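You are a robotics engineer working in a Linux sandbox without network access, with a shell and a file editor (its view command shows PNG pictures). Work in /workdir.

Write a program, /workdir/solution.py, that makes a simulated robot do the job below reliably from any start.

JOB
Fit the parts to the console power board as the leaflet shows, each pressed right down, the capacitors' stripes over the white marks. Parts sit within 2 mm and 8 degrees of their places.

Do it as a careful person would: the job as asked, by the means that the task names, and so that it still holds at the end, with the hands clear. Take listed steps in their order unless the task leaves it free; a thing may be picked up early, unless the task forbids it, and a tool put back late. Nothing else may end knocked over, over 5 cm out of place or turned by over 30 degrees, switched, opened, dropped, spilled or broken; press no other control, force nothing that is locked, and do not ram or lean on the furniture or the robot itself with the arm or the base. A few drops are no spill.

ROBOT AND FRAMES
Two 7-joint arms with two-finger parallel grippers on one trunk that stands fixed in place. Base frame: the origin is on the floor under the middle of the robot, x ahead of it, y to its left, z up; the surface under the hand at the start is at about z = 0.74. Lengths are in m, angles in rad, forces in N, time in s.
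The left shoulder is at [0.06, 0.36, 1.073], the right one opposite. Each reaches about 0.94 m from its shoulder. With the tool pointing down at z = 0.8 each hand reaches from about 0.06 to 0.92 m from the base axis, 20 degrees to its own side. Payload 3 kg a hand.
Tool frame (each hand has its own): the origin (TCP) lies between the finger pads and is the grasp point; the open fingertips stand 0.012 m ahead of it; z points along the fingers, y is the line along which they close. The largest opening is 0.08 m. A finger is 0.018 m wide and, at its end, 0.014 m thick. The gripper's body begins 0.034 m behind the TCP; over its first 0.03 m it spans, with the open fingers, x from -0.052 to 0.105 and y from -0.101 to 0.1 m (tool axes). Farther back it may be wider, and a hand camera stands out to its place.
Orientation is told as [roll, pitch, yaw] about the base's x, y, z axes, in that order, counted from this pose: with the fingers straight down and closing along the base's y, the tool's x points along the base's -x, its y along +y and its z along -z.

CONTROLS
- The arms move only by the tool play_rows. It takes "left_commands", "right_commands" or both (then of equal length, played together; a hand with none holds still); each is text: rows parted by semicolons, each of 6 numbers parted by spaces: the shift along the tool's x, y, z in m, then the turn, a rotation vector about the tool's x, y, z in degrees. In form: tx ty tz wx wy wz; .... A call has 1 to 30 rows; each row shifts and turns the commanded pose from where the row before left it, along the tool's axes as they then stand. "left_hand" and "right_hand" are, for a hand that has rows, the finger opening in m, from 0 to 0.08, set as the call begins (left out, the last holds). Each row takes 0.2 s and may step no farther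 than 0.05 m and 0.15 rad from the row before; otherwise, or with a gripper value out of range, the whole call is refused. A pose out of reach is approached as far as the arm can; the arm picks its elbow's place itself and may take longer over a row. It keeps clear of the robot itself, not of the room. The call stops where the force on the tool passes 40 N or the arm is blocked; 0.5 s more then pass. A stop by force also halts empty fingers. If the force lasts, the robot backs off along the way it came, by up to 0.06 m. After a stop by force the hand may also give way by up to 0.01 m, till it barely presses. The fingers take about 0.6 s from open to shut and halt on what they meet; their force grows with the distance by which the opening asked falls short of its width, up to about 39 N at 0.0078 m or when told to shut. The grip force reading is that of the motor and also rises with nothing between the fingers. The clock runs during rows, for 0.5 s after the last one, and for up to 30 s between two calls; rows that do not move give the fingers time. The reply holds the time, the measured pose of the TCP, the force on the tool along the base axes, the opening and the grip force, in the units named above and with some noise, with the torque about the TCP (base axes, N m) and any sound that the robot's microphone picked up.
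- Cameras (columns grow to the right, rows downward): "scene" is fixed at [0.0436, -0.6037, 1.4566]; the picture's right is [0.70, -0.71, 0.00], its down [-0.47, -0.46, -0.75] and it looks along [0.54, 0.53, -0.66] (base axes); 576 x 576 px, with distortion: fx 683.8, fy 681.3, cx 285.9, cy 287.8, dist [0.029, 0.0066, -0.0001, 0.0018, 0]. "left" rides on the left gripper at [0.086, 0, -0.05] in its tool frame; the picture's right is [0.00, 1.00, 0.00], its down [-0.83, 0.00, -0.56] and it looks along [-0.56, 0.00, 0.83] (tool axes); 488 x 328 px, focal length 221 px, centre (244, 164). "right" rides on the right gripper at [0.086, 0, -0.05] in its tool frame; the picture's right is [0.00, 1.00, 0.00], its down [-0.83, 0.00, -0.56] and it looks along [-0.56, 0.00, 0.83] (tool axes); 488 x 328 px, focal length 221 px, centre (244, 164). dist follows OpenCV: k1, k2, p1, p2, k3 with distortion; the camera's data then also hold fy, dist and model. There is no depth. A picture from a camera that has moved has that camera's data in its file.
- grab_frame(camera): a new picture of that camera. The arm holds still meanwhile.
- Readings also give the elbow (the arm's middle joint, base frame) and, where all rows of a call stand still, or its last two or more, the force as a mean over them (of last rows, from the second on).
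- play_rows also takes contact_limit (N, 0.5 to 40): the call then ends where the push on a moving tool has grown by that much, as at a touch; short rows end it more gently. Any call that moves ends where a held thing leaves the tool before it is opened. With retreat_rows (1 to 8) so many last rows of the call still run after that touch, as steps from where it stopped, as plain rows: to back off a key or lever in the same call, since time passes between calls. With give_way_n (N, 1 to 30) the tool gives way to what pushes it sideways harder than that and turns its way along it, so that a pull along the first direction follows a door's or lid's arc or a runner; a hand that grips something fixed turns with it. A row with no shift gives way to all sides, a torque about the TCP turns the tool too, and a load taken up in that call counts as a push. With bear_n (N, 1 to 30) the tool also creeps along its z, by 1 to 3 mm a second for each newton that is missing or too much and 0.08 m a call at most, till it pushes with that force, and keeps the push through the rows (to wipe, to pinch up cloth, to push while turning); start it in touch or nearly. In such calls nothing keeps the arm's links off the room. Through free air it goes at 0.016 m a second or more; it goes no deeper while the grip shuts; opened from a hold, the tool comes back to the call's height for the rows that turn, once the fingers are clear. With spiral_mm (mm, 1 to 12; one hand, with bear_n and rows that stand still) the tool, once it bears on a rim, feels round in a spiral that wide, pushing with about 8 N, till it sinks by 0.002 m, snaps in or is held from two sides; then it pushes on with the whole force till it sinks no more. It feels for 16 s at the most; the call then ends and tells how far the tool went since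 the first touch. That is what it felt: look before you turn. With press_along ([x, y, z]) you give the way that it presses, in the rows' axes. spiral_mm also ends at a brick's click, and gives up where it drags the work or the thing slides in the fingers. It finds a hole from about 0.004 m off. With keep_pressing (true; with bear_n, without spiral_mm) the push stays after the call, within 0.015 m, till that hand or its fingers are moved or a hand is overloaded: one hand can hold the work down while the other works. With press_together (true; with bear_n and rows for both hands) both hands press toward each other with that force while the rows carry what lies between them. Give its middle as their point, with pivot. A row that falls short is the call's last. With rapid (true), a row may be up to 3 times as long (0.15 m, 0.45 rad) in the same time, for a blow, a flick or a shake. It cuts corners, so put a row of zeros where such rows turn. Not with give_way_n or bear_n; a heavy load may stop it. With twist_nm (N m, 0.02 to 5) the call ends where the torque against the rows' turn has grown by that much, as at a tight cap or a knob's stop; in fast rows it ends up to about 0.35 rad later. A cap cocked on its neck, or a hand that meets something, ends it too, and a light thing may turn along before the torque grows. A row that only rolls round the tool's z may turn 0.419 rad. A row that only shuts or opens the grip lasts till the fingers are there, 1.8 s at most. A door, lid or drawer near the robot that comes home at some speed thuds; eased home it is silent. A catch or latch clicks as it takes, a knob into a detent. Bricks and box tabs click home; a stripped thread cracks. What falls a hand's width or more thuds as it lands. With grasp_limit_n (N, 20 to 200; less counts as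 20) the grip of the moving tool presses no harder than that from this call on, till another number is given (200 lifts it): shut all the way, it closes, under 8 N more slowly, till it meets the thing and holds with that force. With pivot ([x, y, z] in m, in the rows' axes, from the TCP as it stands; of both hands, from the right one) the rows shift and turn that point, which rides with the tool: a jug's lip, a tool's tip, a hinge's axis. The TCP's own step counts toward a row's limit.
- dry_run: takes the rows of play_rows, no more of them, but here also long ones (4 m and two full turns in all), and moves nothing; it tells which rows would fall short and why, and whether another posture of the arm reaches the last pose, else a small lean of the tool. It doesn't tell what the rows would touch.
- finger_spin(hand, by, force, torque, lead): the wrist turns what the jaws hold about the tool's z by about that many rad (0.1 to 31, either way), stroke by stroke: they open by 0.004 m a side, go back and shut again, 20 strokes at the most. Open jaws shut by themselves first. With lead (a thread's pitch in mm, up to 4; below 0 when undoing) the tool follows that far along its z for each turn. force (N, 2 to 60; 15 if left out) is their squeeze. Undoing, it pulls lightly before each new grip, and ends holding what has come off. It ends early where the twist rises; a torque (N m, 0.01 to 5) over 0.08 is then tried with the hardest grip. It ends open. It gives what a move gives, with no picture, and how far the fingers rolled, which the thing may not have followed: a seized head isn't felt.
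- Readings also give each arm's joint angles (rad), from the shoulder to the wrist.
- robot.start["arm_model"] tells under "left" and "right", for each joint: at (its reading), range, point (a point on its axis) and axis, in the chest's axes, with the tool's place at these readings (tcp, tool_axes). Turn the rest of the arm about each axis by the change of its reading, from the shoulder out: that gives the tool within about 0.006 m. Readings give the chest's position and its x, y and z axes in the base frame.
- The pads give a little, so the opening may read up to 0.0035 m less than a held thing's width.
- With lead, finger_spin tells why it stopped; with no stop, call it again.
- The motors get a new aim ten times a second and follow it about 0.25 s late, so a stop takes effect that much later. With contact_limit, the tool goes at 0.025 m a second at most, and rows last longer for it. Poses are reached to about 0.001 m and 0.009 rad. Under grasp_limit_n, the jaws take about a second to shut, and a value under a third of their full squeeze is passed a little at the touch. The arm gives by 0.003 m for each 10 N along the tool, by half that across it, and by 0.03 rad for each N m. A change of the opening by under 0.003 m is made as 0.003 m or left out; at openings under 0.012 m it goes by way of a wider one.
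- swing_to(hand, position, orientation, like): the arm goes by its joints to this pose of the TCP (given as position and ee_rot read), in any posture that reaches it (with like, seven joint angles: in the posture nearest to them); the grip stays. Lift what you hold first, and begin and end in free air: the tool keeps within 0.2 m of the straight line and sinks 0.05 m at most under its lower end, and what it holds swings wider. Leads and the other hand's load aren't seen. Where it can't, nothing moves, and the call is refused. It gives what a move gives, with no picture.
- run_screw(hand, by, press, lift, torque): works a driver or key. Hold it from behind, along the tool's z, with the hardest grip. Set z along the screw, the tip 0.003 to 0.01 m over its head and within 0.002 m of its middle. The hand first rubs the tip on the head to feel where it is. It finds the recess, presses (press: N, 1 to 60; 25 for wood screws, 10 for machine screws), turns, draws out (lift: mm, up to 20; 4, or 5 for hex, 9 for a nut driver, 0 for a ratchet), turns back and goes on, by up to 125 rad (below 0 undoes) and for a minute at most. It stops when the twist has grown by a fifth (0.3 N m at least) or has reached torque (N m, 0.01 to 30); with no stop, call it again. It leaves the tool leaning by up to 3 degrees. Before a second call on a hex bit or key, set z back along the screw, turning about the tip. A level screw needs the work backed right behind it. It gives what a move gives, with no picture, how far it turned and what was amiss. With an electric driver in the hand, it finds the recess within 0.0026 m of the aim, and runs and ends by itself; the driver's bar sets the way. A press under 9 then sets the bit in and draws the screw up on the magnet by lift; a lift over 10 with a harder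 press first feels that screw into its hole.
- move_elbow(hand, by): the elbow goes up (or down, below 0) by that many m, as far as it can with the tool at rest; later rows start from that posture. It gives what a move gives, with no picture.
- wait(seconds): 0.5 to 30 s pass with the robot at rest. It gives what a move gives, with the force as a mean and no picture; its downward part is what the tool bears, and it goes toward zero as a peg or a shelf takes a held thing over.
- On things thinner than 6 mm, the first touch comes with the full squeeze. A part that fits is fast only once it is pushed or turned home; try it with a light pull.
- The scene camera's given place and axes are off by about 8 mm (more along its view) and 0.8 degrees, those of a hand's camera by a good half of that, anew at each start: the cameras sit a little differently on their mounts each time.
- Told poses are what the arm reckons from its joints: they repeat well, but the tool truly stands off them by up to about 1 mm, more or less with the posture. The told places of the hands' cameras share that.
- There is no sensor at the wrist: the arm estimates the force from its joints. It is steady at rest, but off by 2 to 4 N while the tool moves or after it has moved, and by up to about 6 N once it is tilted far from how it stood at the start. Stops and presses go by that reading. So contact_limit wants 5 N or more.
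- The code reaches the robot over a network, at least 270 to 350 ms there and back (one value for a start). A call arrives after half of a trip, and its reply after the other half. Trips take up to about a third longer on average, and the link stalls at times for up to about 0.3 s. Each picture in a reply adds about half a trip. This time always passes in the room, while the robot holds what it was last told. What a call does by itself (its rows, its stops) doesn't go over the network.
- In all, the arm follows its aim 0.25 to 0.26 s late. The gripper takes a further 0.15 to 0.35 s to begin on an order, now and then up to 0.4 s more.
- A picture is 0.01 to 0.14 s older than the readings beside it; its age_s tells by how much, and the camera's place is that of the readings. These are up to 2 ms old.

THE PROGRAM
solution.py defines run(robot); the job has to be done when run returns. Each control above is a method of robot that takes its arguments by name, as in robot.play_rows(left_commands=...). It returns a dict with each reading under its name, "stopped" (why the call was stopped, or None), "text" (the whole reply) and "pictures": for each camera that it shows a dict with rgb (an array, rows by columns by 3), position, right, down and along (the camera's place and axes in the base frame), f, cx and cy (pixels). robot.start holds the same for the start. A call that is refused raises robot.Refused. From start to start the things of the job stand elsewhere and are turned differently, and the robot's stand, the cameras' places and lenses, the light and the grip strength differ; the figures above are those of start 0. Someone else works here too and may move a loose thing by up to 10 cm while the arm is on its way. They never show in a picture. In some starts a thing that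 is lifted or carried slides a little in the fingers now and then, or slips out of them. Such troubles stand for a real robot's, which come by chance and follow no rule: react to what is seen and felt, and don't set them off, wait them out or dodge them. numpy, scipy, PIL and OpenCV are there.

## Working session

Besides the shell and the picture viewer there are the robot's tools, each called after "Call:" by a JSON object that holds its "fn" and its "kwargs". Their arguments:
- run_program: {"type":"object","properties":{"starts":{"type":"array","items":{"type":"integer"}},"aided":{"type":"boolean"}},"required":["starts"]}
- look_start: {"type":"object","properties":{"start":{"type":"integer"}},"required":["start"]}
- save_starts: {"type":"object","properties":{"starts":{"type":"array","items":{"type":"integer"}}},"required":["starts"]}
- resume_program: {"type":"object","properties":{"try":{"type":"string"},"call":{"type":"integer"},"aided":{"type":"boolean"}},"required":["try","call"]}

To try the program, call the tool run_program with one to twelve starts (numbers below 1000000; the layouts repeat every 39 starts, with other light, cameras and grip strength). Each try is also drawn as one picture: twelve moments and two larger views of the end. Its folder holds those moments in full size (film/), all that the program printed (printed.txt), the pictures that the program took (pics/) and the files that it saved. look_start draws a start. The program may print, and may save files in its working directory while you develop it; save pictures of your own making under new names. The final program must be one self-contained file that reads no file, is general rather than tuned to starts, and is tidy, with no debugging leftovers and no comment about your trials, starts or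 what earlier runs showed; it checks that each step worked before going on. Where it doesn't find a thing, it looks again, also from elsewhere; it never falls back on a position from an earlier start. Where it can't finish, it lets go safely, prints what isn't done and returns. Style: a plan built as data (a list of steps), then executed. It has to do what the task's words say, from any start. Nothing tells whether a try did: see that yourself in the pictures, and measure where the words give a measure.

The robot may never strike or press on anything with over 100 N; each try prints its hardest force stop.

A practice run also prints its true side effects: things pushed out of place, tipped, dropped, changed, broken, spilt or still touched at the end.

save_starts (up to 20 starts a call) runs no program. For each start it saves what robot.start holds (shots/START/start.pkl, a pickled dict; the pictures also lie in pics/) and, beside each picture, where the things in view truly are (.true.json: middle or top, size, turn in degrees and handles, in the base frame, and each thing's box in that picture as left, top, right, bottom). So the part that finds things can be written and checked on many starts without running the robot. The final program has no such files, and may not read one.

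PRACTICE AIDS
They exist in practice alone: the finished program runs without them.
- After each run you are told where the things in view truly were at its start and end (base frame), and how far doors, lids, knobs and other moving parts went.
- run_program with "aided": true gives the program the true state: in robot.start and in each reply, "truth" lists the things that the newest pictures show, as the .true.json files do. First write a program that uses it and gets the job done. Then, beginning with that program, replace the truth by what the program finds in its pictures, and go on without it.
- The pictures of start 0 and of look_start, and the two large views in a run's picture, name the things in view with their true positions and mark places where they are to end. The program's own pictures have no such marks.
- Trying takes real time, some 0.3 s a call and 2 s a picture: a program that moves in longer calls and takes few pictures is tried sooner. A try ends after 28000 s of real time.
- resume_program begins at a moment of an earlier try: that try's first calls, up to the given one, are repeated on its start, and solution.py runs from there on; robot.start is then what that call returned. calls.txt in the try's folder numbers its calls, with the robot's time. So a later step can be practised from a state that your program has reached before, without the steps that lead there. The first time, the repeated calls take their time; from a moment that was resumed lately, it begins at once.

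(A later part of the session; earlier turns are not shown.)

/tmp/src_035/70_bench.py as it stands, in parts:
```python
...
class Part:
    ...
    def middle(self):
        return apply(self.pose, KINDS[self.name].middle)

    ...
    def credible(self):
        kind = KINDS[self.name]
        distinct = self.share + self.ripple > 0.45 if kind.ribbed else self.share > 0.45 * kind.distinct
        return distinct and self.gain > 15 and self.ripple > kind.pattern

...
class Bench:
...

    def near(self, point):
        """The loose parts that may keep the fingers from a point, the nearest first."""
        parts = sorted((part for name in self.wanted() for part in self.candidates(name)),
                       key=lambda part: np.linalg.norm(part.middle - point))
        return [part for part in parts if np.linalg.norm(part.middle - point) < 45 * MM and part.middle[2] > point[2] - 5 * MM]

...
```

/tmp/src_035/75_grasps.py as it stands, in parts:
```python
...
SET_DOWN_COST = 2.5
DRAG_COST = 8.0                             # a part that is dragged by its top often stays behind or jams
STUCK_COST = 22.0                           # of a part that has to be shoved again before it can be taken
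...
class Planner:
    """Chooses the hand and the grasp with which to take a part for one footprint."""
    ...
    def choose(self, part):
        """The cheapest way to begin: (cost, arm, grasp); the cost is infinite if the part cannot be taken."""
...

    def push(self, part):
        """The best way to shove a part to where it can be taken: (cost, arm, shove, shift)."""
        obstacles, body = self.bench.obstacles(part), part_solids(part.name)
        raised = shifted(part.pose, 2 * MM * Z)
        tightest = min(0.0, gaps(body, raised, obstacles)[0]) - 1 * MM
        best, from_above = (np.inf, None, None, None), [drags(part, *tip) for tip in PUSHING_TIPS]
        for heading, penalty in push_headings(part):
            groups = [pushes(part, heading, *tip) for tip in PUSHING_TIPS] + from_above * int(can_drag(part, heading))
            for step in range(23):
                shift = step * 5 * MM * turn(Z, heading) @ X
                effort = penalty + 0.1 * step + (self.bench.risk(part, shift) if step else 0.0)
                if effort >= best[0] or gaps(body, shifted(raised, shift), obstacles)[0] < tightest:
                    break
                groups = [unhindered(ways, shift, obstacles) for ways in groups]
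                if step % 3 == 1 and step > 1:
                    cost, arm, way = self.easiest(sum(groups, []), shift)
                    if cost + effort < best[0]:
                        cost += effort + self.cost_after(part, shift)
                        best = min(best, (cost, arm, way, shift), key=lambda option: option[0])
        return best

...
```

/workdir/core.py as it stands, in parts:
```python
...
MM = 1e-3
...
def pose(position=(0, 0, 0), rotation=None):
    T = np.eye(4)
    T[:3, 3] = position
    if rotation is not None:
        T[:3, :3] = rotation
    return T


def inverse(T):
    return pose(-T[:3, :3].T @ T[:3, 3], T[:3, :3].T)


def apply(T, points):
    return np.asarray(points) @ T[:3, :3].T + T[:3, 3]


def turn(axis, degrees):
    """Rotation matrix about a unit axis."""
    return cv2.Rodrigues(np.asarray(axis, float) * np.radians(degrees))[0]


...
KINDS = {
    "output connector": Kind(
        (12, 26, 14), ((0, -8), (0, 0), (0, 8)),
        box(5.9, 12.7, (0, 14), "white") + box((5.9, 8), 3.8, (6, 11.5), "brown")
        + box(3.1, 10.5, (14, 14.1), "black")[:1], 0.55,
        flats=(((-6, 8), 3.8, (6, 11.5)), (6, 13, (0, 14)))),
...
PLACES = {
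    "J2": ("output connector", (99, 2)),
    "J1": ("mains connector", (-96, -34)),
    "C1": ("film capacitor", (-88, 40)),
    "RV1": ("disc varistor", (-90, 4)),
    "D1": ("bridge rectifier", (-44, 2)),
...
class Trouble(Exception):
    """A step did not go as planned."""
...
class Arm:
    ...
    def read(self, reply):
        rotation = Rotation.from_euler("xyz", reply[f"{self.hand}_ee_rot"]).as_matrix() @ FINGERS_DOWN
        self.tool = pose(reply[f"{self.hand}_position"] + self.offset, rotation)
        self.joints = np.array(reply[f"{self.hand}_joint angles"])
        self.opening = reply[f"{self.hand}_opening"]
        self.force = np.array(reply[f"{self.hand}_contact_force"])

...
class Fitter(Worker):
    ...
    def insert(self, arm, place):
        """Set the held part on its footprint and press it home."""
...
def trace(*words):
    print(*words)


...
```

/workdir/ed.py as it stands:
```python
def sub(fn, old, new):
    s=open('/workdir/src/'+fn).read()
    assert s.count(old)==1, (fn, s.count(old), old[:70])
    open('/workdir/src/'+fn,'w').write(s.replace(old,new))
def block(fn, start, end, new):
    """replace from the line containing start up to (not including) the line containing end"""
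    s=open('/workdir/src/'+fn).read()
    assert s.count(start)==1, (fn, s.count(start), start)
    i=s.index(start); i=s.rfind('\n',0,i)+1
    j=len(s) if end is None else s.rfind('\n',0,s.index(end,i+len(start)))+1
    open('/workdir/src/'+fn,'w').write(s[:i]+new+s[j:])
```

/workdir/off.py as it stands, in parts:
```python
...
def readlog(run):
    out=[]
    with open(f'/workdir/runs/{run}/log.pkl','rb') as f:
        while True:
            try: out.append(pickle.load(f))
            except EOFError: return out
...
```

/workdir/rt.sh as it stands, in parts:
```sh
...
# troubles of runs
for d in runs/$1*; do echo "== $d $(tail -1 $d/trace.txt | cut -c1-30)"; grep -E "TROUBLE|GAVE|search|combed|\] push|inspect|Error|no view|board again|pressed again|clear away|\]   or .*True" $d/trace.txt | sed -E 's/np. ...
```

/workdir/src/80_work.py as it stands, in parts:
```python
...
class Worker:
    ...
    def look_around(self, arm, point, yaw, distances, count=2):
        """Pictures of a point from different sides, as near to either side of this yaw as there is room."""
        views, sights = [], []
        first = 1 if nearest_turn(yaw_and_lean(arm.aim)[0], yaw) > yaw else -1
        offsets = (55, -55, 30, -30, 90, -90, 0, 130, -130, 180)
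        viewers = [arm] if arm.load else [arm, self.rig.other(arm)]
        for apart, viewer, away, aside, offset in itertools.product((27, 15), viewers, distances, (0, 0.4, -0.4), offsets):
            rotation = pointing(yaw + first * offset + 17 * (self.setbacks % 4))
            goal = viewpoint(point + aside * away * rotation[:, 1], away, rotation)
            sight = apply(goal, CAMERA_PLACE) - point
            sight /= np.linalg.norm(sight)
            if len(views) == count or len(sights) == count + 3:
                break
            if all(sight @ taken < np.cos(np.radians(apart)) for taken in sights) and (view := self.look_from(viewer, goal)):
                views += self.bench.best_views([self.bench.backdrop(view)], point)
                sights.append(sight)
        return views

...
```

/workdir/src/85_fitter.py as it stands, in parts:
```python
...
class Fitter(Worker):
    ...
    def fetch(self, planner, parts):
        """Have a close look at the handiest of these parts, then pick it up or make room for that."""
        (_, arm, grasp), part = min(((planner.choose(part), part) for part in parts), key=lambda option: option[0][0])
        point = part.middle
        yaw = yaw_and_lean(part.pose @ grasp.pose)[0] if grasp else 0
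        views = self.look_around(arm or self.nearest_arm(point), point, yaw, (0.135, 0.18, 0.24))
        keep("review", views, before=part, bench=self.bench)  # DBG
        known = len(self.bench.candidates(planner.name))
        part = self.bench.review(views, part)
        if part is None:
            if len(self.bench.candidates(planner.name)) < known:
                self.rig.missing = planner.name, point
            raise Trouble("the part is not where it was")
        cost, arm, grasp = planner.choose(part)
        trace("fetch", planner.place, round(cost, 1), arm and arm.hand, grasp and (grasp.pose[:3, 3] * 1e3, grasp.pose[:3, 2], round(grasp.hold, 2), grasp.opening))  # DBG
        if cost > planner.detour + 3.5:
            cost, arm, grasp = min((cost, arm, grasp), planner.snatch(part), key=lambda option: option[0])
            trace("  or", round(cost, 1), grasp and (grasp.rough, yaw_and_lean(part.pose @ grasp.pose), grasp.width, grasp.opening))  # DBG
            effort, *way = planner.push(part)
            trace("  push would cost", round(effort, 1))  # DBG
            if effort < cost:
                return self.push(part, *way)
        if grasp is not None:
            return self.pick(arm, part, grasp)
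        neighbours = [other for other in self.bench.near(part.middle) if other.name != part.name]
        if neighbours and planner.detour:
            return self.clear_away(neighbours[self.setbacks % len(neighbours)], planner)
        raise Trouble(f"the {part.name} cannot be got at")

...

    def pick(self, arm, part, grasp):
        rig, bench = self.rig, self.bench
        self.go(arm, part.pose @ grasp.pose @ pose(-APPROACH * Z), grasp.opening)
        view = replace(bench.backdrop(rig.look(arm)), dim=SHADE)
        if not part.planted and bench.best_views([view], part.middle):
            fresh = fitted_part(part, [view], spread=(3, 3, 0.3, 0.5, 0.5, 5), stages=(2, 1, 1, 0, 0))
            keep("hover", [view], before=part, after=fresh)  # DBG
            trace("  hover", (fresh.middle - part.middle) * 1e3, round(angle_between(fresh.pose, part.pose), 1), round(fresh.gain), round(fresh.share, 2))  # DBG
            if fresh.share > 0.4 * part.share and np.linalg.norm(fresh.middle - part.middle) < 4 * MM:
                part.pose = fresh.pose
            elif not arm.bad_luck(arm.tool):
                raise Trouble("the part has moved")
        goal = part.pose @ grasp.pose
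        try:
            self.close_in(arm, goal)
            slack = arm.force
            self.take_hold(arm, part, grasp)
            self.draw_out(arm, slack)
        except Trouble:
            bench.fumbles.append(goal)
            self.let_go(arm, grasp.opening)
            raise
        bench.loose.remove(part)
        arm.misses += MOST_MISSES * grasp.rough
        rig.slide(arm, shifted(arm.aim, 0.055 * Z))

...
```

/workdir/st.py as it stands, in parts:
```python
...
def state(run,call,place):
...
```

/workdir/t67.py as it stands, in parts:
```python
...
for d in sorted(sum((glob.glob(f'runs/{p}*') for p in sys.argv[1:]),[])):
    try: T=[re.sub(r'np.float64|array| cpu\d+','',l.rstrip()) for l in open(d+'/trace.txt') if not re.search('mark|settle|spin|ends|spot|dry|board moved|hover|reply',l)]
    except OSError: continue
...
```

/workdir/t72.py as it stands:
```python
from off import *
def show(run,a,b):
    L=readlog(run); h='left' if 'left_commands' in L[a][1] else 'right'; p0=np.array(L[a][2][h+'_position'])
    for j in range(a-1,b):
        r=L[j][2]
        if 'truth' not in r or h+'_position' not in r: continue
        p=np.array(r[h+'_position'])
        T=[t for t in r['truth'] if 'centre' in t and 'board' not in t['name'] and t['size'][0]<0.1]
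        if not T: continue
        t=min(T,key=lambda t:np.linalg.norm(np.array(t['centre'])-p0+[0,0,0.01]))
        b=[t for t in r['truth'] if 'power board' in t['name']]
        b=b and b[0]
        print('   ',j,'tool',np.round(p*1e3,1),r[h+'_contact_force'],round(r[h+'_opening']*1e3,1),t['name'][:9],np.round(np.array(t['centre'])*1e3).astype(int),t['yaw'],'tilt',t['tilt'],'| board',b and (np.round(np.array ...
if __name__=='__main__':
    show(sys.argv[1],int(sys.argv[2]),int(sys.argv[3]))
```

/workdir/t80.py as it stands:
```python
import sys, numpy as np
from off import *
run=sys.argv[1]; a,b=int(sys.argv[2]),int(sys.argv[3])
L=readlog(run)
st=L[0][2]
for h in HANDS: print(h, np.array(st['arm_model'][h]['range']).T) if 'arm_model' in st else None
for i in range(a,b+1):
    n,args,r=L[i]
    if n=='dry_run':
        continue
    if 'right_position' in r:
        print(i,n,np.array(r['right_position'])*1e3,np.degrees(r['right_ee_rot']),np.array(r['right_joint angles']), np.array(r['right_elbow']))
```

View /workdir/v/a.png

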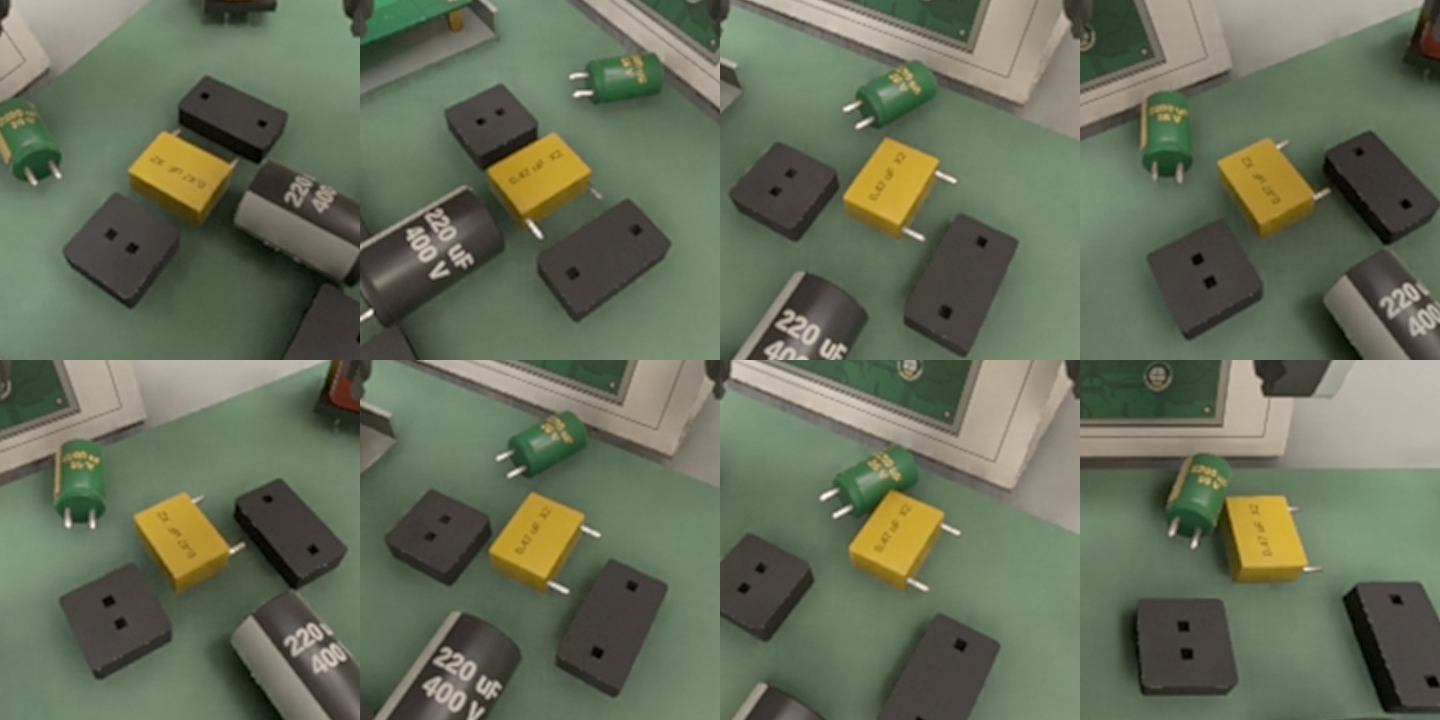

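```bash
cd /workdir && export OMP_NUM_THREADS=1 OPENBLAS_NUM_THREADS=1 && cat > /tmp/e.py <<'E'
from ed import *
sub('70_bench.py','''        distinct = self.share + self.ripple > 0.45 if kind.ribbed else self.share > 0.45 * kind.distinct
''','''        needed = (0.2 if self.planted else 0.45) * kind.distinct
        distinct = self.share + self.ripple > 0.45 if kind.ribbed else self.share > needed
''')
sub('80_work.py','17 * (self.setbacks % 4)','(0, 40, -20, 80, 20)[self.setbacks % 5]')
sub('75_grasps.py','''DRAG_COST = 8.0 ''','''CLEARING_COST = 5.0                         # of laying a neighbour aside
DRAG_COST = 8.0 ''')
sub('75_grasps.py','''    def push(self, part):
        """The best way to shove''','''    def for_litter(self, part):
        """A planner for taking a part that only has to be laid aside."""
        return Planner(self.bench, self.arms, next(place for place, (kind, _) in PLACES.items() if kind == part.name), 0.0)

    def blocker(self, part):
        """The neighbour that it pays most to lay aside before taking a part: (cost, neighbour)."""
        best, loose = (np.inf, None), self.bench.loose
        for other in self.bench.near(part.middle):
            if other.name != part.name and self.detour:
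                cost = CLEARING_COST * (1 + other.planted) + min(self.for_litter(other).choose(other)[0], STUCK_COST)
                self.bench.loose = [each for each in loose if each is not other]
                cost += min(self.choose(part)[0], STUCK_COST + self.detour)
                self.bench.loose = loose
                best = min(best, (cost, other), key=lambda option: option[0])
        return best

    def push(self, part):
        """The best way to shove''')
block('85_fitter.py','''            effort, *way = planner.push(part)''','''    def pick(self''','''            (effort, *way), (toil, neighbour) = planner.push(part), planner.blocker(part)
            trace("  push would cost", round(effort, 1), "clearing", round(toil, 1), neighbour and neighbour.name)  # DBG
            if toil < min(effort, cost):
                return self.clear_away(neighbour, planner)
            if effort < cost:
                return self.push(part, *way)
        if grasp is None:
            raise Trouble(f"the {part.name} cannot be got at")
        return self.pick(arm, part, grasp)

    def clear_away(self, part, planner):
        """Fetch a part that lies in the way; unless it is the one that is wanted, the next move lays it aside."""
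        trace("clear away", part.name, part.middle * 1e3)  # DBG
        self.fetch(planner if part.name == planner.name else planner.for_litter(part), [part])

''')
E
./e.sh; cat > t86.py <<'E'
import sys,glob,os,re
from st import *
for d in sorted(sum((glob.glob(f'runs/{p}*') for p in sys.argv[1:]),[])):
    run=os.path.basename(d); tr=open(d+'/trace.txt').read()
    for c,eff in re.findall(r'\[(\d+) \d+s cpu\d+\]   push would cost (\S+)',tr):
        place,cost=re.search(rf'\[{c} \d+s cpu\d+\] fetch (\w+) (\S+)',tr).groups()
        orr=re.search(rf'\[{c} \d+s cpu\d+\]   or (\S+)',tr).group(1)
        try: F,P,part=state(run,int(c),place)
        except Exception as e: print(run,c,'err',e); continue
        if part is None: continue
        t0=time.time(); toil,n=P.blocker(part)
        print(run,c,place,'grasp',cost,'or',orr,'push',eff,'clear',round(toil,1),n and n.name,round(time.time()-t0,1),'<<<' if toil<min(float(eff),float(orr)) else '',flush=True)
E
(timeout 570 python3 t86.py 035 > /tmp/a.txt &  timeout 570 python3 t86.py 027 > /tmp/b.txt; wait); cat /tmp/a.txt /tmp/b.txt
```

```text
    spin 751 386 178 had 0 now 365
    ends 751 413 had 0 now 339
  review mains connector [648.99 156.56 757.21] [1.   0.01 0.  ] 264 0.51 False 365
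035_start128 124 J1 grasp inf or 8.9 push 7.8 clear inf None 0.0 
  spot [679.6  260.01 756.16] 1 bridge rectifier [679.7  272.11 752.21] 19 0.09 False
  spot [653.6  256.01 756.16] 2 bridge rectifier [645.82 240.72 750.43] 50 0.11 False
    spin 393 322 179 had 0 now 71
    ends 393 252 had 0 now 140
  review mains connector [636.6  235.14 757.38] [1.   0.01 0.02] 172 0.35 False 71
035_start128 140 J1 grasp 6.1 or 6.1 push 5.7 clear 33.1 small capacitor 2.1 
    spin 284 145 168 had 0 now 139
    ends 284 112 had 0 now 172
  review small capacitor [ 582.11 -158.58  755.86] [ 0.98 -0.19  0.03] 131 0.31 False 139
035_start128 576 C6 grasp 6.5 or 6.2 push 5.1 clear inf None 0.0 
    ends 813 761 had 0 now 52
  review film capacitor [ 721.31 -277.74  753.47] [ 0.01  1.   -0.02] 395 0.7 False 999
035_start129 197 C1 grasp 7.5 or 7.5 push 3.5 clear inf None 0.0 
    spin 206 119 168 had 0 now 88
    ends 206 83 had 0 now 123
  review small capacitor [662.52 212.97 755.68] [ 0.98 -0.2   0.03] 99 0.24 False 88
035_start129 469 C4 grasp 7.5 or 7.2 push 2.2 clear inf None 0.0 
    spin 270 219 164 had 0 now 50
    ends 270 151 had 0 now 119
  review small capacitor [ 672.25 -239.23  755.95] [ 0.99  0.16 -0.01] 111 0.27 False 50
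035_start129 531 C6 grasp 6.6 or 6.6 push 2.3 clear inf None 0.0 
    spin 748 638 180 had 0 now 109
    ends 748 477 had 0 now 270
  review output connector [ 658.35 -208.56  753.7 ] [1.   0.02 0.02] 344 0.69 False 109
035_start131 75 J2 grasp 10.4 or 10.1 push 3.5 clear 7.0 small capacitor 1.3 
  spot [ 353.98 -342.64  755.77] 1 transistor heat sink [ 357.86 -354.24  753.16] 290 0.37 False
    spin 483 382 179 had 0 now 101
    ends 483 316 had 0 now 166
  review output connector [ 352.09 -252.83  753.71] [ 1.    0.02 -0.  ] 247 0.57 False 101
035_start134 75 J2 grasp 6.8 or 6.8 push 4.6 clear inf None 0.0 
  spot [498.66 246.44 755.88] 2 small capacitor [515.28 236.05 755.8 ] 109 0.26 False
    spin 380 215 176 had 0 now 165
    ends 380 83 had 0 now 297
  review small capacitor [515.33 236.04 755.98] [-0.8 -0.6 -0. ] 107 0.25 False 165
035_start136 639 C4 grasp 6.2 or 5.9 push 2.9 clear inf None 0.0 
    spin 229 131 175 had 0 now 98
    ends 229 105 had 0 now 125
  review small capacitor [ 543.5  -170.64  755.5 ] [ 0.99 -0.15  0.04] 111 0.27 False 98
035_start136 712 C6 grasp 7.2 or 6.2 push 2.5 clear inf None 0.0 
    spin 219 135 168 had 0 now 83
    ends 219 92 had 0 now 126
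  review small capacitor [ 556.26 -173.41  755.59] [ 0.99 -0.14  0.04] 107 0.26 False 83
035_start136 729 C6 grasp 7.5 or 7.3 push 2.3 clear inf None 0.0 
  spot [ 703.99 -267.63  756.07] 2 film capacitor [ 691.84 -279.83  755.24] 408 0.71 False
  spot [ 707.99 -297.63  756.07] 2 film capacitor [ 691.75 -279.89  755.1 ] 394 0.7 False
    ends 869 779 had 0 now 90
  review film capacitor [ 691.84 -279.84  755.23] [-0.01  0.98 -0.2 ] 407 0.71 False 999
035_start139 208 C1 grasp 6.5 or 6.5 push 3.1 clear 16.0 small capacitor 2.6 
  spot [776.31  94.07 756.07] 2 small capacitor [758.43  96.05 755.7 ] 74 0.16 False
    spin 484 394 180 had 0 now 91
    ends 484 177 had 0 now 307
  review small capacitor [758.95  95.8  756.22] [ 0.99 -0.13 -0.01] 165 0.36 False 91
035_start139 511 C6 grasp inf or 7.1 push 9.7 clear inf None 0.0 
    spin 316 163 55 had 0 now 153
    ends 316 154 had 0 now 162
  review small capacitor [647.6  265.78 747.05] [-0.18  0.98 -0.02] 116 0.26 False 153
035_start141 508 C6 grasp inf or inf push 3.9 clear inf None 0.0 
  spot [ 458.32 -266.14  755.84] 2 large capacitor [ 464.62 -284.11  759.45] 266 0.33 False
    ends 873 790 had 0 now 83
  review film capacitor [ 504.43 -278.75  753.51] [ 0.02  1.   -0.  ] 419 0.72 False 999
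035_start144 283 C1 grasp inf or inf push 28.7 clear 29.7 large capacitor 2.0 
  spot [ 458.24 -266.39  755.84] 2 large capacitor [ 464.54 -283.93  760.08] 261 0.33 False
  spot [ 504.2  -302.44  755.84] 2 film capacitor [ 503.58 -279.94  757.73] 298 0.58 False
    ends 868 782 had 0 now 86
  review film capacitor [ 504.62 -278.47  754.09] [ 0.02  1.   -0.  ] 417 0.72 False 999
035_start144 301 C1 grasp inf or inf push 28.7 clear 29.7 large capacitor 2.0 
  spot [ 459.53 -266.02  755.84] 2 large capacitor [ 464.31 -278.07  757.08] 80 0.1 False
  spot [ 507.49 -302.07  755.84] 2 film capacitor [ 506.25 -279.48  757.05] 309 0.6 False
    ends 889 799 had 0 now 90
  review film capacitor [ 507.25 -278.31  753.67] [ 0.02  1.   -0.  ] 422 0.73 False 999
035_start144 320 C1 grasp inf or inf push 28.6 clear 29.7 large capacitor 1.9 
  spot [ 500.22 -303.29  755.84] 2 film capacitor [ 509.89 -280.03  753.98] 328 0.58 False
    ends 975 799 had 0 now 176
  review film capacitor [ 509.7  -278.41  753.08] [0.01 1.   0.  ] 438 0.76 False 999
035_start144 337 C1 grasp inf or inf push 28.5 clear inf None 0.0 
  spot [ 456.61 -264.36  755.84] 2 bridge rectifier [ 461.31 -278.47  756.85] 63 0.2 False
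  spot [ 488.61 -272.39  755.84] 2 film capacitor [ 508.36 -280.18  756.03] 277 0.57 False
    ends 914 800 had 0 now 114
  review film capacitor [ 510.53 -279.21  753.8 ] [0.03 1.   0.  ] 432 0.74 False 999
035_start144 355 C1 grasp inf or inf push 28.4 clear inf None 0.0 
  spot [ 514.11 -300.6   755.84] 2 film capacitor [ 514.32 -278.69  753.73] 404 0.71 False
  spot [ 456.14 -266.54  755.84] 2 large capacitor [ 464.91 -283.85  759.63] 226 0.27 False
    ends 890 733 had 0 now 157
  review film capacitor [ 514.39 -278.7   753.65] [ 0.01  1.   -0.01] 404 0.71 False 999
035_start144 374 C1 grasp inf or inf push 28.6 clear 30.3 small capacitor 1.3 
  spot [ 502.86 -300.88  755.84] 2 film capacitor [ 520.78 -279.39  754.34] 365 0.65 False
  spot [ 456.9  -266.83  755.84] 2 large capacitor [ 465.21 -283.6   759.35] 254 0.31 False
    ends 956 798 had 0 now 158
  review film capacitor [ 521.31 -278.75  753.34] [ 0.01  1.   -0.  ] 439 0.77 False 999
035_start144 391 C1 grasp inf or inf push 22.2 clear 33.1 small capacitor 2.4 
  spot [ 458.51 -267.75  755.84] 2 large capacitor [ 464.87 -284.1   759.55] 289 0.37 False
    ends 811 714 had 0 now 97
  review film capacitor [ 500.09 -279.22  753.69] [0.05 1.   0.01] 386 0.67 False 999
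035_start144 406 C1 grasp inf or inf push 28.7 clear 12.1 large capacitor 2.1 <<<
  spot [ 500.87 -300.2   755.84] 2 film capacitor [ 517.58 -278.89  753.59] 407 0.72 False
    ends 938 783 had 0 now 155
  review film capacitor [ 518.09 -278.51  752.79] [ 0.    1.   -0.01] 431 0.76 False 999
035_start144 423 C1 grasp inf or inf push 21.7 clear 32.8 small capacitor 2.2 
    ends 947 807 had 0 now 140
  review film capacitor [ 538.87 -278.07  753.01] [ 0.  1. -0.] 444 0.75 False 999
035_start144 438 C1 grasp inf or inf push 9.4 clear 36.5 small capacitor 1.8 
    ends 951 859 had 0 now 92
  review film capacitor [ 561.7  -300.66  752.87] [ 0.02  1.   -0.02] 446 0.77 False 999
035_start144 455 C1 grasp 7.0 or 7.0 push 8.9 clear 12.8 small capacitor 1.2 
    spin 269 203 40 had 0 now 66
    ends 269 162 had 0 now 106
  review small capacitor [ 562.84 -175.63  755.49] [0.99 0.16 0.02] 124 0.28 False 66
027_start107 483 C6 grasp inf or 6.6 push 7.2 clear inf None 0.0 
    ends 866 779 had 0 now 87
  review film capacitor [ 786.78 -217.61  749.32] [0.31 0.95 0.03] 404 0.69 False 999
027_start124 205 C1 grasp inf or 10.2 push 4.5 clear inf None 0.0 
    ends 882 807 had 0 now 76
  review film capacitor [ 792.37 -214.21  745.01] [ 0.02  1.   -0.01] 408 0.68 False 999
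027_start124 221 C1 grasp inf or inf push 11.6 clear inf None 0.0 
    spin 157 103 178 had 0 now 55
    ends 157 4 had 0 now 153
  review small capacitor [750.64 292.09 756.12] [0.99 0.16 0.02] 55 0.13 False 55
027_start124 531 C6 grasp 7.5 or 7.5 push 10.2 clear inf None 0.0 
  spot [715.37 133.53 756.14] 2 small capacitor [725.01 152.34 748.47] 100 0.23 False
    spin 439 190 139 had 0 now 249
    ends 439 176 had 0 now 263
  review small capacitor [724.91 153.56 748.47] [ 0.44 -0.9  -0.04] 161 0.36 False 249
027_start39 501 C6 grasp 6.6 or 6.6 push 4.6 clear inf None 0.0 
  spot [509.84 172.63 755.46] 1 large capacitor [494.94 160.4  757.67] 311 0.3 False
    spin 262 171 179 had 0 now 91
    ends 262 113 had 0 now 149
  review small capacitor [600.01 200.79 755.97] [0.99 0.12 0.01] 112 0.27 False 91
027_start40 518 C6 grasp 6.7 or 6.7 push 1.9 clear inf None 0.0 
    spin 245 127 175 had 0 now 118
    ends 245 128 had 0 now 117
  review small capacitor [ 643.38 -264.52  756.36] [ 1.   -0.03 -0.  ] 112 0.26 False 118
027_start41 366 C5 grasp 6.9 or 5.9 push 3.1 clear inf None 0.0 
    spin 241 178 176 had 0 now 63
    ends 241 69 had 0 now 171
  review small capacitor [629.02 149.06 756.27] [ 0.85  0.53 -0.  ] 74 0.18 False 63
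027_start41 431 C4 grasp 6.2 or 6.2 push 6.6 clear inf None 0.0 
    spin 855 380 179 had 0 now 474
    ends 855 786 had 0 now 69
  review transistor heat sink [ 465.09 -110.72  755.12] [-0.01  1.    0.01] 428 0.38 False 474
027_start41 626 Q1 grasp inf or 9.0 push 3.2 clear inf None 0.0 
    spin 239 205 56 had 0 now 34
    ends 239 154 had 0 now 85
  review small capacitor [583.44 120.04 754.91] [ 0.98  0.21 -0.01] 113 0.26 False 34
027_start42 433 C4 grasp inf or 7.5 push 7.3 clear inf None 0.0 
    spin 338 273 180 had 0 now 65
    ends 338 142 had 0 now 196
  review small capacitor [572.12 103.17 755.3 ] [ 0.97  0.23 -0.03] 126 0.3 False 65
027_start42 450 C4 grasp 6.3 or 6.3 push 10.0 clear inf None 0.0 
    spin 216 119 164 had 0 now 98
    ends 216 71 had 0 now 145
  review small capacitor [ 581.86 -297.25  755.05] [1.   0.07 0.03] 85 0.2 False 98
027_start42 520 C6 grasp inf or 6.3 push 3.1 clear inf None 0.0 
  spot [363.55 181.6  756.18] 2 small capacitor [382.41 195.36 755.95] 46 0.11 False
    spin 328 277 178 had 0 now 52
    ends 328 121 had 0 now 208
  review small capacitor [383.23 195.79 755.69] [ 0.99 -0.14 -0.02] 107 0.25 False 52
027_start48 472 C6 grasp 7.4 or 7.4 push 3.9 clear 8.9 large capacitor 2.3 
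  spot [367.74 196.6  756.18] 2 small capacitor [372.37 197.43 756.11] 140 0.33 False
    spin 362 280 178 had 0 now 82
    ends 362 138 had 0 now 224
  review small capacitor [372.3  197.31 756.14] [ 0.98 -0.2  -0.01] 139 0.33 False 82
027_start48 492 C6 grasp 6.9 or 6.8 push 2.8 clear 12.7 large capacitor 3.1 
    spin 188 142 178 had 0 now 46
    ends 188 118 had 0 now 70
  review small capacitor [ 529.4  -190.59  755.72] [0.95 0.3  0.05] 98 0.24 False 46
027_start86 521 C6 grasp inf or 7.5 push 9.1 clear inf None 0.0 
    ends 783 221 had 0 now 562
  review copper choke [702.25 130.48 759.63] [-0.02  1.    0.02] 320 0.43 False 999
027_start98 286 L1 grasp inf or 9.6 push 10.5 clear inf None 0.0 
    spin 350 299 179 had 0 now 51
    ends 350 77 had 0 now 273
  review small capacitor [649.77 212.47 756.18] [ 0.98  0.19 -0.03] 95 0.22 False 51
027_start98 482 C4 grasp 6.2 or 6.2 push 2.8 clear inf None 0.0 
    spin 399 298 178 had 0 now 101
    ends 399 143 had 0 now 256
  review small capacitor [ 690.62 -179.15  756.01] [0.97 0.23 0.02] 147 0.34 False 101
027_start98 548 C6 grasp inf or 6.7 push 4.1 clear inf None 0.0 
```

```bash
cd /workdir && export OMP_NUM_THREADS=1 OPENBLAS_NUM_THREADS=1 && cat > /tmp/e.py <<'E'
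from ed import *
sub('75_grasps.py','self.bench.near(part.middle):','self.bench.near(part.middle, 55 * MM):')
sub('75_grasps.py','cost += min(self.choose(part)[0], STUCK_COST + self.detour)','cost += min(self.choose(part)[0], STUCK_COST - 3)')
sub('70_bench.py','def near(self, point):','def near(self, point, reach=45 * MM):')
sub('70_bench.py','- point) < 45 * MM and part.middle[2]','- point) < reach and part.middle[2]')
E
./e.sh; grep -E "large capacitor|search table|FITTED" runs/035_start127/trace.txt | sed -e 's/np.float64//g; s/array//g; s/ cpu[0-9]*//; s/  */ /g' | cut -c1-150; python3 - <<'E'
import sys; sys.path.insert(0,'/workdir')
from off import *
L=readlog('035_start127')
last={}
for i,(n,a,r) in enumerate(L):
    ts=[t for t in r.get('truth',[]) if t['name']=='large capacitor']
    s=str(sorted(tuple(np.round(np.array(t['centre'])*1e3/5)*5) for t in ts))
    for t in ts:
        k=tuple(np.round(np.array(t['centre'])*100).astype(int))
        if k not in last: last[k]=i; print(i,np.array(t['centre'])*1e3)
E
```

```text
[66 79s] spot [ 605.34 -259.67 755.8 ] 4 large capacitor [ 605.24 -256.54 758.06] 354 0.37 False
[66 79s] spot [681.68 218.6 755.8 ] 4 large capacitor [683.32 208.51 758.43] 313 0.32 False
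[120 212s] FITTED J2
[194 354s] FITTED J1
[200 364s] spot [ 664.83 -283.69 755.8 ] 2 large capacitor [ 649.91 -289.09 756.58] 72 0.11 False
[245 448s] FITTED C1
[274 497s] FITTED RV1
[307 570s] FITTED D1
[356 660s] FITTED L1
[416 774s] FITTED T1
[469 878s] FITTED C5
[532 1000s] FITTED C4
[578 1087s] FITTED C6
[631 1186s] FITTED Q1
[637 1196s] review large capacitor [684.14 208.7 758.8 ] [ 0.99 0.12 -0.03] 192 0.25 False 86
[661 1250s] review large capacitor [549.32 39.61 759.16] [ 0.99 0.15 -0.02] 243 0.31 False 146
[708 1335s] FITTED C2
[708 1335s] search table large capacitor
[750 1390s] spot [ 656.14 -288.33 755.8 ] 3 large capacitor [ 652.28 -287.95 758.58] 365 0.39 False
[760 1416s] review large capacitor [ 651.94 -287.27 759.14] [-0.94 0.34 -0.03] 262 0.33 False 173
[803 1496s] FITTED C3
0 [682. 212. 759.]
0 [ 605. -253.  759.]
68 [ 648. -287.  759.]
647 [683. 213. 819.]
649 [545.  39. 798.]
650 [545.  40. 759.]
673 [546.  40. 818.]
675 [ 665. -187.  856.]
697 [629.  64. 819.]
699 [629.  63. 809.]
702 [630.  63. 791.]
705 [631.  63. 781.]
771 [ 648. -287.  819.]
773 [ 667. -186.  822.]
788 [ 668. -185.  821.]
794 [629.  23. 818.]
796 [629.  23. 808.]
798 [630.  24. 792.]
800 [631.  25. 781.]
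```

```bash
cd /workdir && export OMP_NUM_THREADS=1 OPENBLAS_NUM_THREADS=1 && ls runs/035_start129; cat > t87.py <<'E'
import sys,glob,os
from off import *
for d in sorted(sum((glob.glob(f'runs/{p}*') for p in sys.argv[1:]),[])):
    run=os.path.basename(d); L=readlog(run)
    if len(L)<300: continue
    board=None; got={}
    for n,a,r in L:
        T=r.get('truth') or []
        b=[t for t in T if t['name']=='console power board']
        if not b: continue
        b=b[0]; B=pose(b['centre'],turn(Z,b['turn'] if 'turn' in b else b['yaw']))
        for t in T:
            if t['name'] in KINDS and t['centre'][2]<0.79:
                p=apply(inverse(B),np.array(t['centre']))*1e3
                for place,(k,uv) in PLACES.items():
                    if k==t['name'] and np.linalg.norm(p[:2]-uv)<8:
                        y=(t.get('turn',t.get('yaw'))-b.get('turn',b.get('yaw'))+180)%360-180
                        if KINDS[k].either_way: y=(y+90)%180-90
                        got[place]=(np.linalg.norm(p[:2]-uv),y,t['centre'][2]*1e3)
    print(run[4:],len(got),' '.join(f"{k}:{v[0]:.1f}/{v[1]:.0f}/{v[2]-700:.0f}" for k,v in got.items()))
E
python3 - <<'E'
import sys; sys.path.insert(0,'/workdir')
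from off import *
print(readlog('035_start129')[0][2]['truth'][0])
E
python3 t87.py 035
```

```text
calls.txt
film
film.png
keep.pkl
log.pkl
pics
printed.txt
solution.py
trace.txt
{'name': 'mains connector', 'centre': [0.613, 0.274, 0.757], 'size': [0.018, 0.024, 0.023], 'yaw': -63.0, 'tilt': 90, 'foot_top_z': [0.748, 0.766]}
start127 13 J2:1.0/0/70 J1:1.0/0/71 C1:1.0/0/72 RV1:1.0/0/73 D1:1.0/0/72 L1:1.0/0/75 T1:0.0/0/77 C5:0.0/0/75 C4:0.0/0/75 C6:0.0/0/75 Q1:2.0/0/79 C2:0.0/0/81 C3:0.0/0/81
start128 13 J2:1.2/0/70 J1:1.8/0/71 C1:1.6/0/72 RV1:1.8/0/73 D1:1.2/0/72 L1:0.8/0/75 T1:0.6/0/76 C5:0.2/0/76 C4:0.4/0/75 C6:1.0/0/75 Q1:2.2/0/79 C2:1.1/0/81 C3:1.4/0/81
start129 13 J2:1.4/0/69 J1:0.0/0/71 C1:0.0/0/72 RV1:0.0/0/73 D1:0.0/0/72 L1:0.0/0/75 T1:0.0/0/77 C5:1.0/0/75 C4:0.0/0/75 C6:0.0/0/75 Q1:3.0/0/79 C2:1.0/0/81 C3:1.4/0/81
start130 13 J2:1.0/0/69 J1:0.0/0/71 C1:0.0/0/72 RV1:1.0/0/72 D1:0.0/0/72 L1:0.0/0/75 T1:0.0/0/77 C5:0.0/0/75 C4:0.0/0/75 C6:0.0/0/75 Q1:2.0/0/79 C2:0.0/0/81 C3:0.0/0/81
start131 13 J2:1.4/0/70 J1:1.0/0/71 C1:0.0/0/72 RV1:0.0/0/72 D1:0.0/0/72 L1:0.0/0/75 T1:0.0/0/76 C5:1.0/0/75 C4:1.0/0/75 C6:1.0/0/75 Q1:2.0/0/79 C2:1.0/0/81 C3:1.0/0/81
start132 13 J2:1.4/0/69 J1:0.0/0/71 C1:0.0/0/72 RV1:0.0/0/72 D1:0.0/0/72 L1:0.0/0/75 T1:0.0/0/77 C5:1.0/0/75 C4:0.0/0/75 C6:0.0/0/75 Q1:2.0/0/79 C2:0.0/0/81 C3:0.0/0/81
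start134 2 J2:1.0/0/69 J1:0.0/0/70
start135 13 J2:1.0/0/69 J1:1.0/0/71 C1:1.0/0/72 RV1:1.0/0/72 D1:0.0/0/72 L1:0.0/0/75 T1:0.0/0/77 C5:0.0/0/75 C4:1.0/0/75 C6:1.0/0/75 Q1:2.0/0/79 C2:1.0/0/80 C3:1.0/0/81
start136 13 J2:1.0/0/70 J1:1.0/0/71 C1:1.0/0/72 RV1:1.0/0/73 D1:1.0/0/72 L1:1.0/0/75 T1:0.0/0/77 C5:1.0/0/75 C4:1.0/0/75 C6:0.0/0/75 Q1:3.0/0/79 C2:1.0/0/81 C3:1.4/0/81
start139 13 J2:1.4/0/70 J1:0.0/0/71 C1:0.0/0/72 RV1:1.0/0/72 D1:0.0/0/72 L1:1.0/0/75 T1:1.0/0/76 C5:1.0/0/75 C4:1.0/0/75 C6:0.0/0/75 Q1:3.0/0/79 C2:0.0/0/81 C3:0.0/0/81
start141 13 J2:1.2/0/69 J1:0.7/0/70 C1:0.6/0/72 RV1:0.4/0/72 D1:0.2/0/72 L1:0.4/0/75 T1:0.5/0/77 C5:0.2/0/75 C4:0.4/0/75 C6:0.6/0/75 Q1:2.2/0/79 C2:0.6/0/81 C3:0.9/0/81
start144 13 J2:1.0/0/70 J1:0.0/0/70 C1:0.0/0/72 RV1:1.0/0/72 D1:0.0/0/72 L1:0.0/0/75 T1:0.0/0/77 C5:0.0/0/75 C4:0.0/0/75 C6:0.0/0/75 Q1:2.0/0/79 C2:0.0/0/81 C3:0.0/0/81
```

```bash
cd /workdir && export OMP_NUM_THREADS=1 OPENBLAS_NUM_THREADS=1 && for x in "136 676 690" "139 194 208" "141 338 352"; do set -- $x; echo == $1; python3 t80.py 035_start$1 $2 $3 | tail -n +5 | cut -c1-150;  grep -v -E "spot|mark|settle|^$" runs/035_start$1/trace.txt | sed -e 's/np.float64//g; s/array//g; s/ cpu[0-9]*//; s/  */ /g' | awk -v a=$2 -v b=$3 '{split(substr($1,2),x," "); if (x[1]+0>=a && x[1]+0<=b) print}' | cut -c1-140; done
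```

```text
== 136
676 play_rows [514.6 193.3 820. ] [ 42.57  11.29 -12.32] [ 0.63  0.77  0.28  1.74  1.32  0.33 -0.15] [ 0.27 -0.18  1.24]
677 play_rows [514.9 193.6 819.7] [ 42.51  11.17 -12.49] [ 0.63  0.77  0.28  1.73  1.32  0.33 -0.14] [ 0.27 -0.18  1.24]
678 play_rows [514.6 193.5 819.9] [ 42.69  11.4  -12.2 ] [ 0.63  0.77  0.29  1.73  1.32  0.33 -0.15] [ 0.27 -0.18  1.24]
679 play_rows [514.5 193.4 819.8] [ 42.63  11.57 -12.03] [ 0.62  0.77  0.29  1.74  1.32  0.34 -0.14] [ 0.27 -0.18  1.24]
680 play_rows [514.4 193.5 819.9] [ 42.69  11.57 -11.97] [ 0.62  0.77  0.29  1.73  1.32  0.34 -0.14] [ 0.27 -0.18  1.24]
681 play_rows [514.6 193.6 819.7] [ 42.57  11.69 -12.09] [ 0.63  0.77  0.28  1.73  1.32  0.34 -0.14] [ 0.27 -0.18  1.24]
683 play_rows [514.7 193.8 819.8] [ 42.57  11.69 -12.09] [ 0.63  0.77  0.28  1.73  1.32  0.34 -0.14] [ 0.27 -0.18  1.24]
684 swing_to [514.8 193.8 819.8] [ 42.69  11.69 -12.09] [ 0.63  0.78  0.29  1.73  1.32  0.34 -0.14] [ 0.27 -0.18  1.24]
686 play_rows [550.7 -57.8 823.5] [ 1.38  0.   14.9 ] [ 0.89  0.5  -0.33  2.11  0.34  0.56  0.05] [ 0.22 -0.2   1.31]
688 play_rows [ 513.1 -192.4  883.2] [ 42.28 -29.51  28.42] [ 0.2   0.21 -0.07  2.43  1.29  0.92 -1.62] [ 0.2  -0.34  1.37]
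690 play_rows [ 513.1 -192.4  883. ] [ 42.28 -29.51  28.42] [ 0.2   0.21 -0.07  2.43  1.29  0.92 -1.62] [ 0.2  -0.34  1.37]
[676 1327s] close in [ 0.15 1.16 -2.04]
[679 1331s] grip 14.6 of 16.0
[686 1346s] TROUBLE the right arm fell short of its goal
[686 1346s] inspect [185. 40. 120.] 5
== 139
194 play_rows [ 692.1 -269.8  817. ] [ 0.11  0.29 97.69] [ 0.44  0.66 -0.31  1.85  0.3   0.68 -1.75] [ 0.3  -0.27  1.27]
197 play_rows [ 711.3 -264.   810.2] [ 0.8  24.41 43.49] [ 0.59  0.98 -0.55  1.35  0.24  1.28 -0.69] [ 0.34 -0.23  1.19]
199 play_rows [ 706.7 -268.5  796.6] [ 1.03 24.12 43.2 ] [ 0.61  1.   -0.56  1.37  0.28  1.25 -0.7 ] [ 0.34 -0.22  1.19]
200 play_rows [ 706.7 -268.5  796.6] [ 1.09 24.12 43.2 ] [ 0.61  1.   -0.56  1.37  0.28  1.25 -0.7 ] [ 0.34 -0.22  1.19]
201 play_rows [ 719.  -257.   831.7] [ 0.8  24.29 42.97] [ 0.6   0.98 -0.57  1.29  0.25  1.35 -0.68] [ 0.33 -0.23  1.19]
203 play_rows [ 681.8 -281.7  818. ] [   0.      0.   -175.44] [ 0.21  0.6  -0.09  1.91  0.08  0.63 -3.15] [ 0.3  -0.32  1.29]
206 play_rows [ 694.1 -288.   817.9] [  0.     0.   -23.49] [ 0.79  0.81 -0.74  1.82  0.74  0.81  0.08] [ 0.29 -0.21  1.25]
207 play_rows [ 696.9 -289.4  817.8] [  0.     0.   -64.97] [ 0.86  0.88 -0.84  1.8   0.85  0.87  0.74] [ 0.29 -0.19  1.23]
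[195 348s] ends 769 668 had 0 now 101
[195 348s] review film capacitor [ 691.99 -279.96 755.78] [-0.01 0.98 -0.2 ] 359 0.65 False 999
[195 348s] fetch C1 5.2 right (([ 0. , 11.78, 1.21]), ([-0. , -0.81, 0.59]), (0.29), (0.032))
[198 356s] hover [-0. 0.33 -0.05] 0.4 347 0.66
[201 363s] TROUBLE the right arm fell short of its goal
[208 381s] ends 869 779 had 0 now 90
[208 381s] review film capacitor [ 691.84 -279.84 755.23] [-0.01 0.98 -0.2 ] 407 0.71 False 999
[208 381s] fetch C1 6.5 right (([ 0. , 13.72, 2.84]), ([-0. , -0.91, 0.41]), (0.15), (0.036))
[208 381s] or 6.5 (False, ((-137.60442037452034), ([-0.13, 0.17, 0. ])), (0.026), (0.036))
[208 381s] push would cost 3.1
[208 381s] push right [-13.43 14.82 0. ] ((132.17237353680017), ([ 0., -0., 0.])) 0.0 False
== 141
338 play_rows [511.6 -15.9 810. ] [  0.11  -0.17 179.79] [ 1.    0.52 -0.33  2.13  0.33  0.54 -2.71] [ 0.2  -0.18  1.31]
339 play_rows [512.4 -16.6 810.8] [  0.11  -0.17 179.79] [ 1.    0.52 -0.33  2.13  0.33  0.54 -2.71] [ 0.2  -0.19  1.31]
340 play_rows [512.9 -15.8 810.8] [  0.11  -0.17 179.79] [ 1.    0.52 -0.33  2.13  0.33  0.54 -2.71] [ 0.2  -0.19  1.31]
341 play_rows [512.5 -15.6 794.2] [  0.11  -0.17 179.79] [ 0.98  0.56 -0.31  2.12  0.34  0.51 -2.72] [ 0.21 -0.18  1.3 ]
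342 play_rows [512.4 -15.6 794. ] [ -0.06   0.52 179.79] [ 0.99  0.56 -0.31  2.13  0.34  0.49 -2.72] [ 0.21 -0.18  1.3 ]
343 play_rows [511.9 -16.8 793.4] [  -0.11   -0.52 -179.91] [ 0.97  0.56 -0.3   2.12  0.34  0.51 -2.73] [ 0.21 -0.18  1.3 ]
344 play_rows [510.4 -16.1 786.4] [  6.02   4.41 179.79] [ 1.05  0.59 -0.36  2.13  0.15  0.48 -2.52] [ 0.2  -0.17  1.29]
345 play_rows [510.5 -16.1 786.3] [  6.13   4.41 179.68] [ 1.05  0.59 -0.36  2.13  0.15  0.48 -2.52] [ 0.2  -0.17  1.29]
347 play_rows [509.3 -17.7 787.1] [  6.59   4.18 179.39] [ 1.05  0.58 -0.36  2.13  0.13  0.49 -2.5 ] [ 0.2  -0.17  1.29]
348 play_rows [508.2 -20.5 836.2] [  6.93   4.01 179.11] [ 1.08  0.46 -0.4   2.16  0.07  0.58 -2.47] [ 0.19 -0.19  1.32]
350 play_rows [413.6   0.2 873.7] [ 42.   -29.11  28.59] [ 0.76  0.2  -0.07  2.47  1.79  0.66 -1.64] [ 0.17 -0.27  1.37]
352 play_rows [413.7  -0.1 874.2] [ 42.06 -29.39  28.19] [ 0.76  0.2  -0.07  2.47  1.81  0.66 -1.65] [ 0.17 -0.27  1.37]
[343 609s] above [-0.26 -0.77 8.57]
[344 628s] pressed [-1.76 -0.07 1.57] [-4. -0.4 25.4]
[347 631s] TROUBLE the right arm fell short of its goal
[348 633s] inspect [ -0. -60. 120.] 4
```

```bash
cd /workdir && export OMP_NUM_THREADS=1 OPENBLAS_NUM_THREADS=1 && python3 - <<'E'
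import sys; sys.path.insert(0,'/workdir')
from off import *
L=readlog('035_start141')
for i in (343,344,345,347,348):
    n,a,r=L[i]; print(i,n,{k:(v[:150] if isinstance(v,str) else v) for k,v in a.items()}); t=r['text']; print('   ',r['stopped'],'|',[l for l in t.split('\n') if not l.startswith(('left_','chest','right_j','right_el','truth'))][:12])
E
python3 t72.py 035_start141 343 350 | cut -c1-200;  grep -h -B1 -A3 "pressed" runs/035*/trace.txt runs/02[0-7]*/trace.txt | grep -E "pressed \[" | sed -e 's/ cpu[0-9]*//; s/  */ /g' | awk '{ if ($NF+0>12) print}' | head -30
```

```text
343 play_rows {'right_commands': '-0.000245 0.000427 0.000670 -0.056930 -0.515703 -0.081047'}
    None | ['time: 608.8', 'right_position: [0.5119, -0.0168, 0.7934]', 'right_ee_rot: [-0.002, -0.009, -3.14]', 'right_contact_force: [0.0, -0.2, -0.9]', 'right_torque: [-0.08, 0.19, -0.02]', 'right_opening: 0.0336', 'right_finger_force: 32.0', "right joints allow a turn about the tool's z of: [5.236, -1.745]"]
344 play_rows {'right_commands': '0.000000 0.000000 0.000000 0.000000 0.000000 0.000000; 0.000000 0.000000 0.000000 0.000000 0.000000 0.000000; 0.000000 0.000000 0.000000 0.000000 0.00', 'bear_n': 25.0, 'spiral_mm': 4, 'press_along': [np.float64(-0.0), np.float64(-0.0), np.float64(1.0)]}
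    None | ['time: 627.6', 'right_position: [0.5104, -0.0161, 0.7864]', 'right_ee_rot: [0.105, 0.077, 3.138]', 'right_contact_force: [-4.0, -0.4, 25.4]', 'right_mean force: [-3.18, 0.71, 8.94]', 'right_torque: [0.25, 0.34, 0.3]', 'right_opening: 0.0336', 'right_finger_force: 31.7', "right joints allow a turn about the tool's z of: [5.236, -1.92]", 'the right tool went since the first touch: [-0.0012, -0.0004, -0.0048]']
345 play_rows {'right_commands': '0.000000 0.000000 0.000000 0.000000 0.000000 0.000000; 0.000000 0.000000 0.000000 0.000000 0.000000 0.000000'}
    None | ['time: 628.8', 'right_position: [0.5105, -0.0161, 0.7863]', 'right_ee_rot: [0.107, 0.077, 3.136]', 'right_contact_force: [-3.9, -0.6, 25.2]', 'right_mean force: [-3.98, -0.53, 25.09]', 'right_torque: [0.25, 0.31, 0.3]', 'right_opening: 0.0336', 'right_finger_force: 32.1', "right joints allow a turn about the tool's z of: [5.236, -1.92]"]
347 play_rows {'right_commands': '0.000231 0.000313 -0.002975 0.000000 0.000000 0.000000; 0.000231 0.000313 -0.002975 0.000000 0.000000 0.000000; 0.000231 0.000313 -0.002975 0.000000 0'}
    None | ['time: 631.2', 'right_position: [0.5093, -0.0177, 0.7871]', 'right_ee_rot: [0.115, 0.073, 3.131]', 'right_contact_force: [-0.2, 4.5, -0.1]', 'right_torque: [0.19, -0.04, 0.11]', 'right_opening: 0.0336', 'right_finger_force: 32.1', "right joints allow a turn about the tool's z of: [5.236, -1.92]"]
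348 play_rows {'right_commands': '0.000608 0.000954 -0.008256 0.000000 0.000000 0.000000; 0.000608 0.000954 -0.008256 0.000000 0.000000 0.000000; 0.000608 0.000954 -0.008256 0.000000 0'}
    None | ['time: 633.2', 'right_position: [0.5082, -0.0205, 0.8362]', 'right_ee_rot: [0.121, 0.07, 3.126]', 'right_contact_force: [-3.3, -1.3, -1.9]', 'right_torque: [0.18, -0.16, -0.06]', 'right_opening: 0.0336', 'right_finger_force: 31.4', "right joints allow a turn about the tool's z of: [5.236, -1.92]"]
    342 tool [512.4 -15.6 794. ] [-0.1, -1.1, -0.9] 33.6 transform [513 -16 786] -90.0 tilt 0 | board (array([515,  10, 757]), -90.0, 0) False
    343 tool [511.9 -16.8 793.4] [0.0, -0.2, -0.9] 33.6 transform [512 -17 785] -90.0 tilt 2 | board (array([515,  10, 757]), -90.0, 0) False
    344 tool [510.4 -16.1 786.4] [-4.0, -0.4, 25.4] 33.6 transform [511 -17 778] -90.0 tilt 6 | board (array([515,   8, 757]), -90.0, 0) False
    345 tool [510.5 -16.1 786.3] [-3.9, -0.6, 25.2] 33.6 transform [511 -17 778] -91.0 tilt 6 | board (array([515,   8, 757]), -90.0, 0) False
    347 tool [509.3 -17.7 787.1] [-0.2, 4.5, -0.1] 33.6 transform [510 -18 779] -91.0 tilt 6 | board (array([514,   6, 757]), -91.0, 0) False
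    348 tool [508.2 -20.5 836.2] [-3.3, -1.3, -1.9] 33.6 transform [509 -21 828] -91.0 tilt 7 | board (array([514,   4, 757]), -91.0, 0) False
[344 628s] pressed [-1.76 -0.07 1.57] [-4. -0.4 25.4]
[905 1758s] pressed [ 2.14 2.29 -10.36] [-0.4 -0.5 18.3]
```

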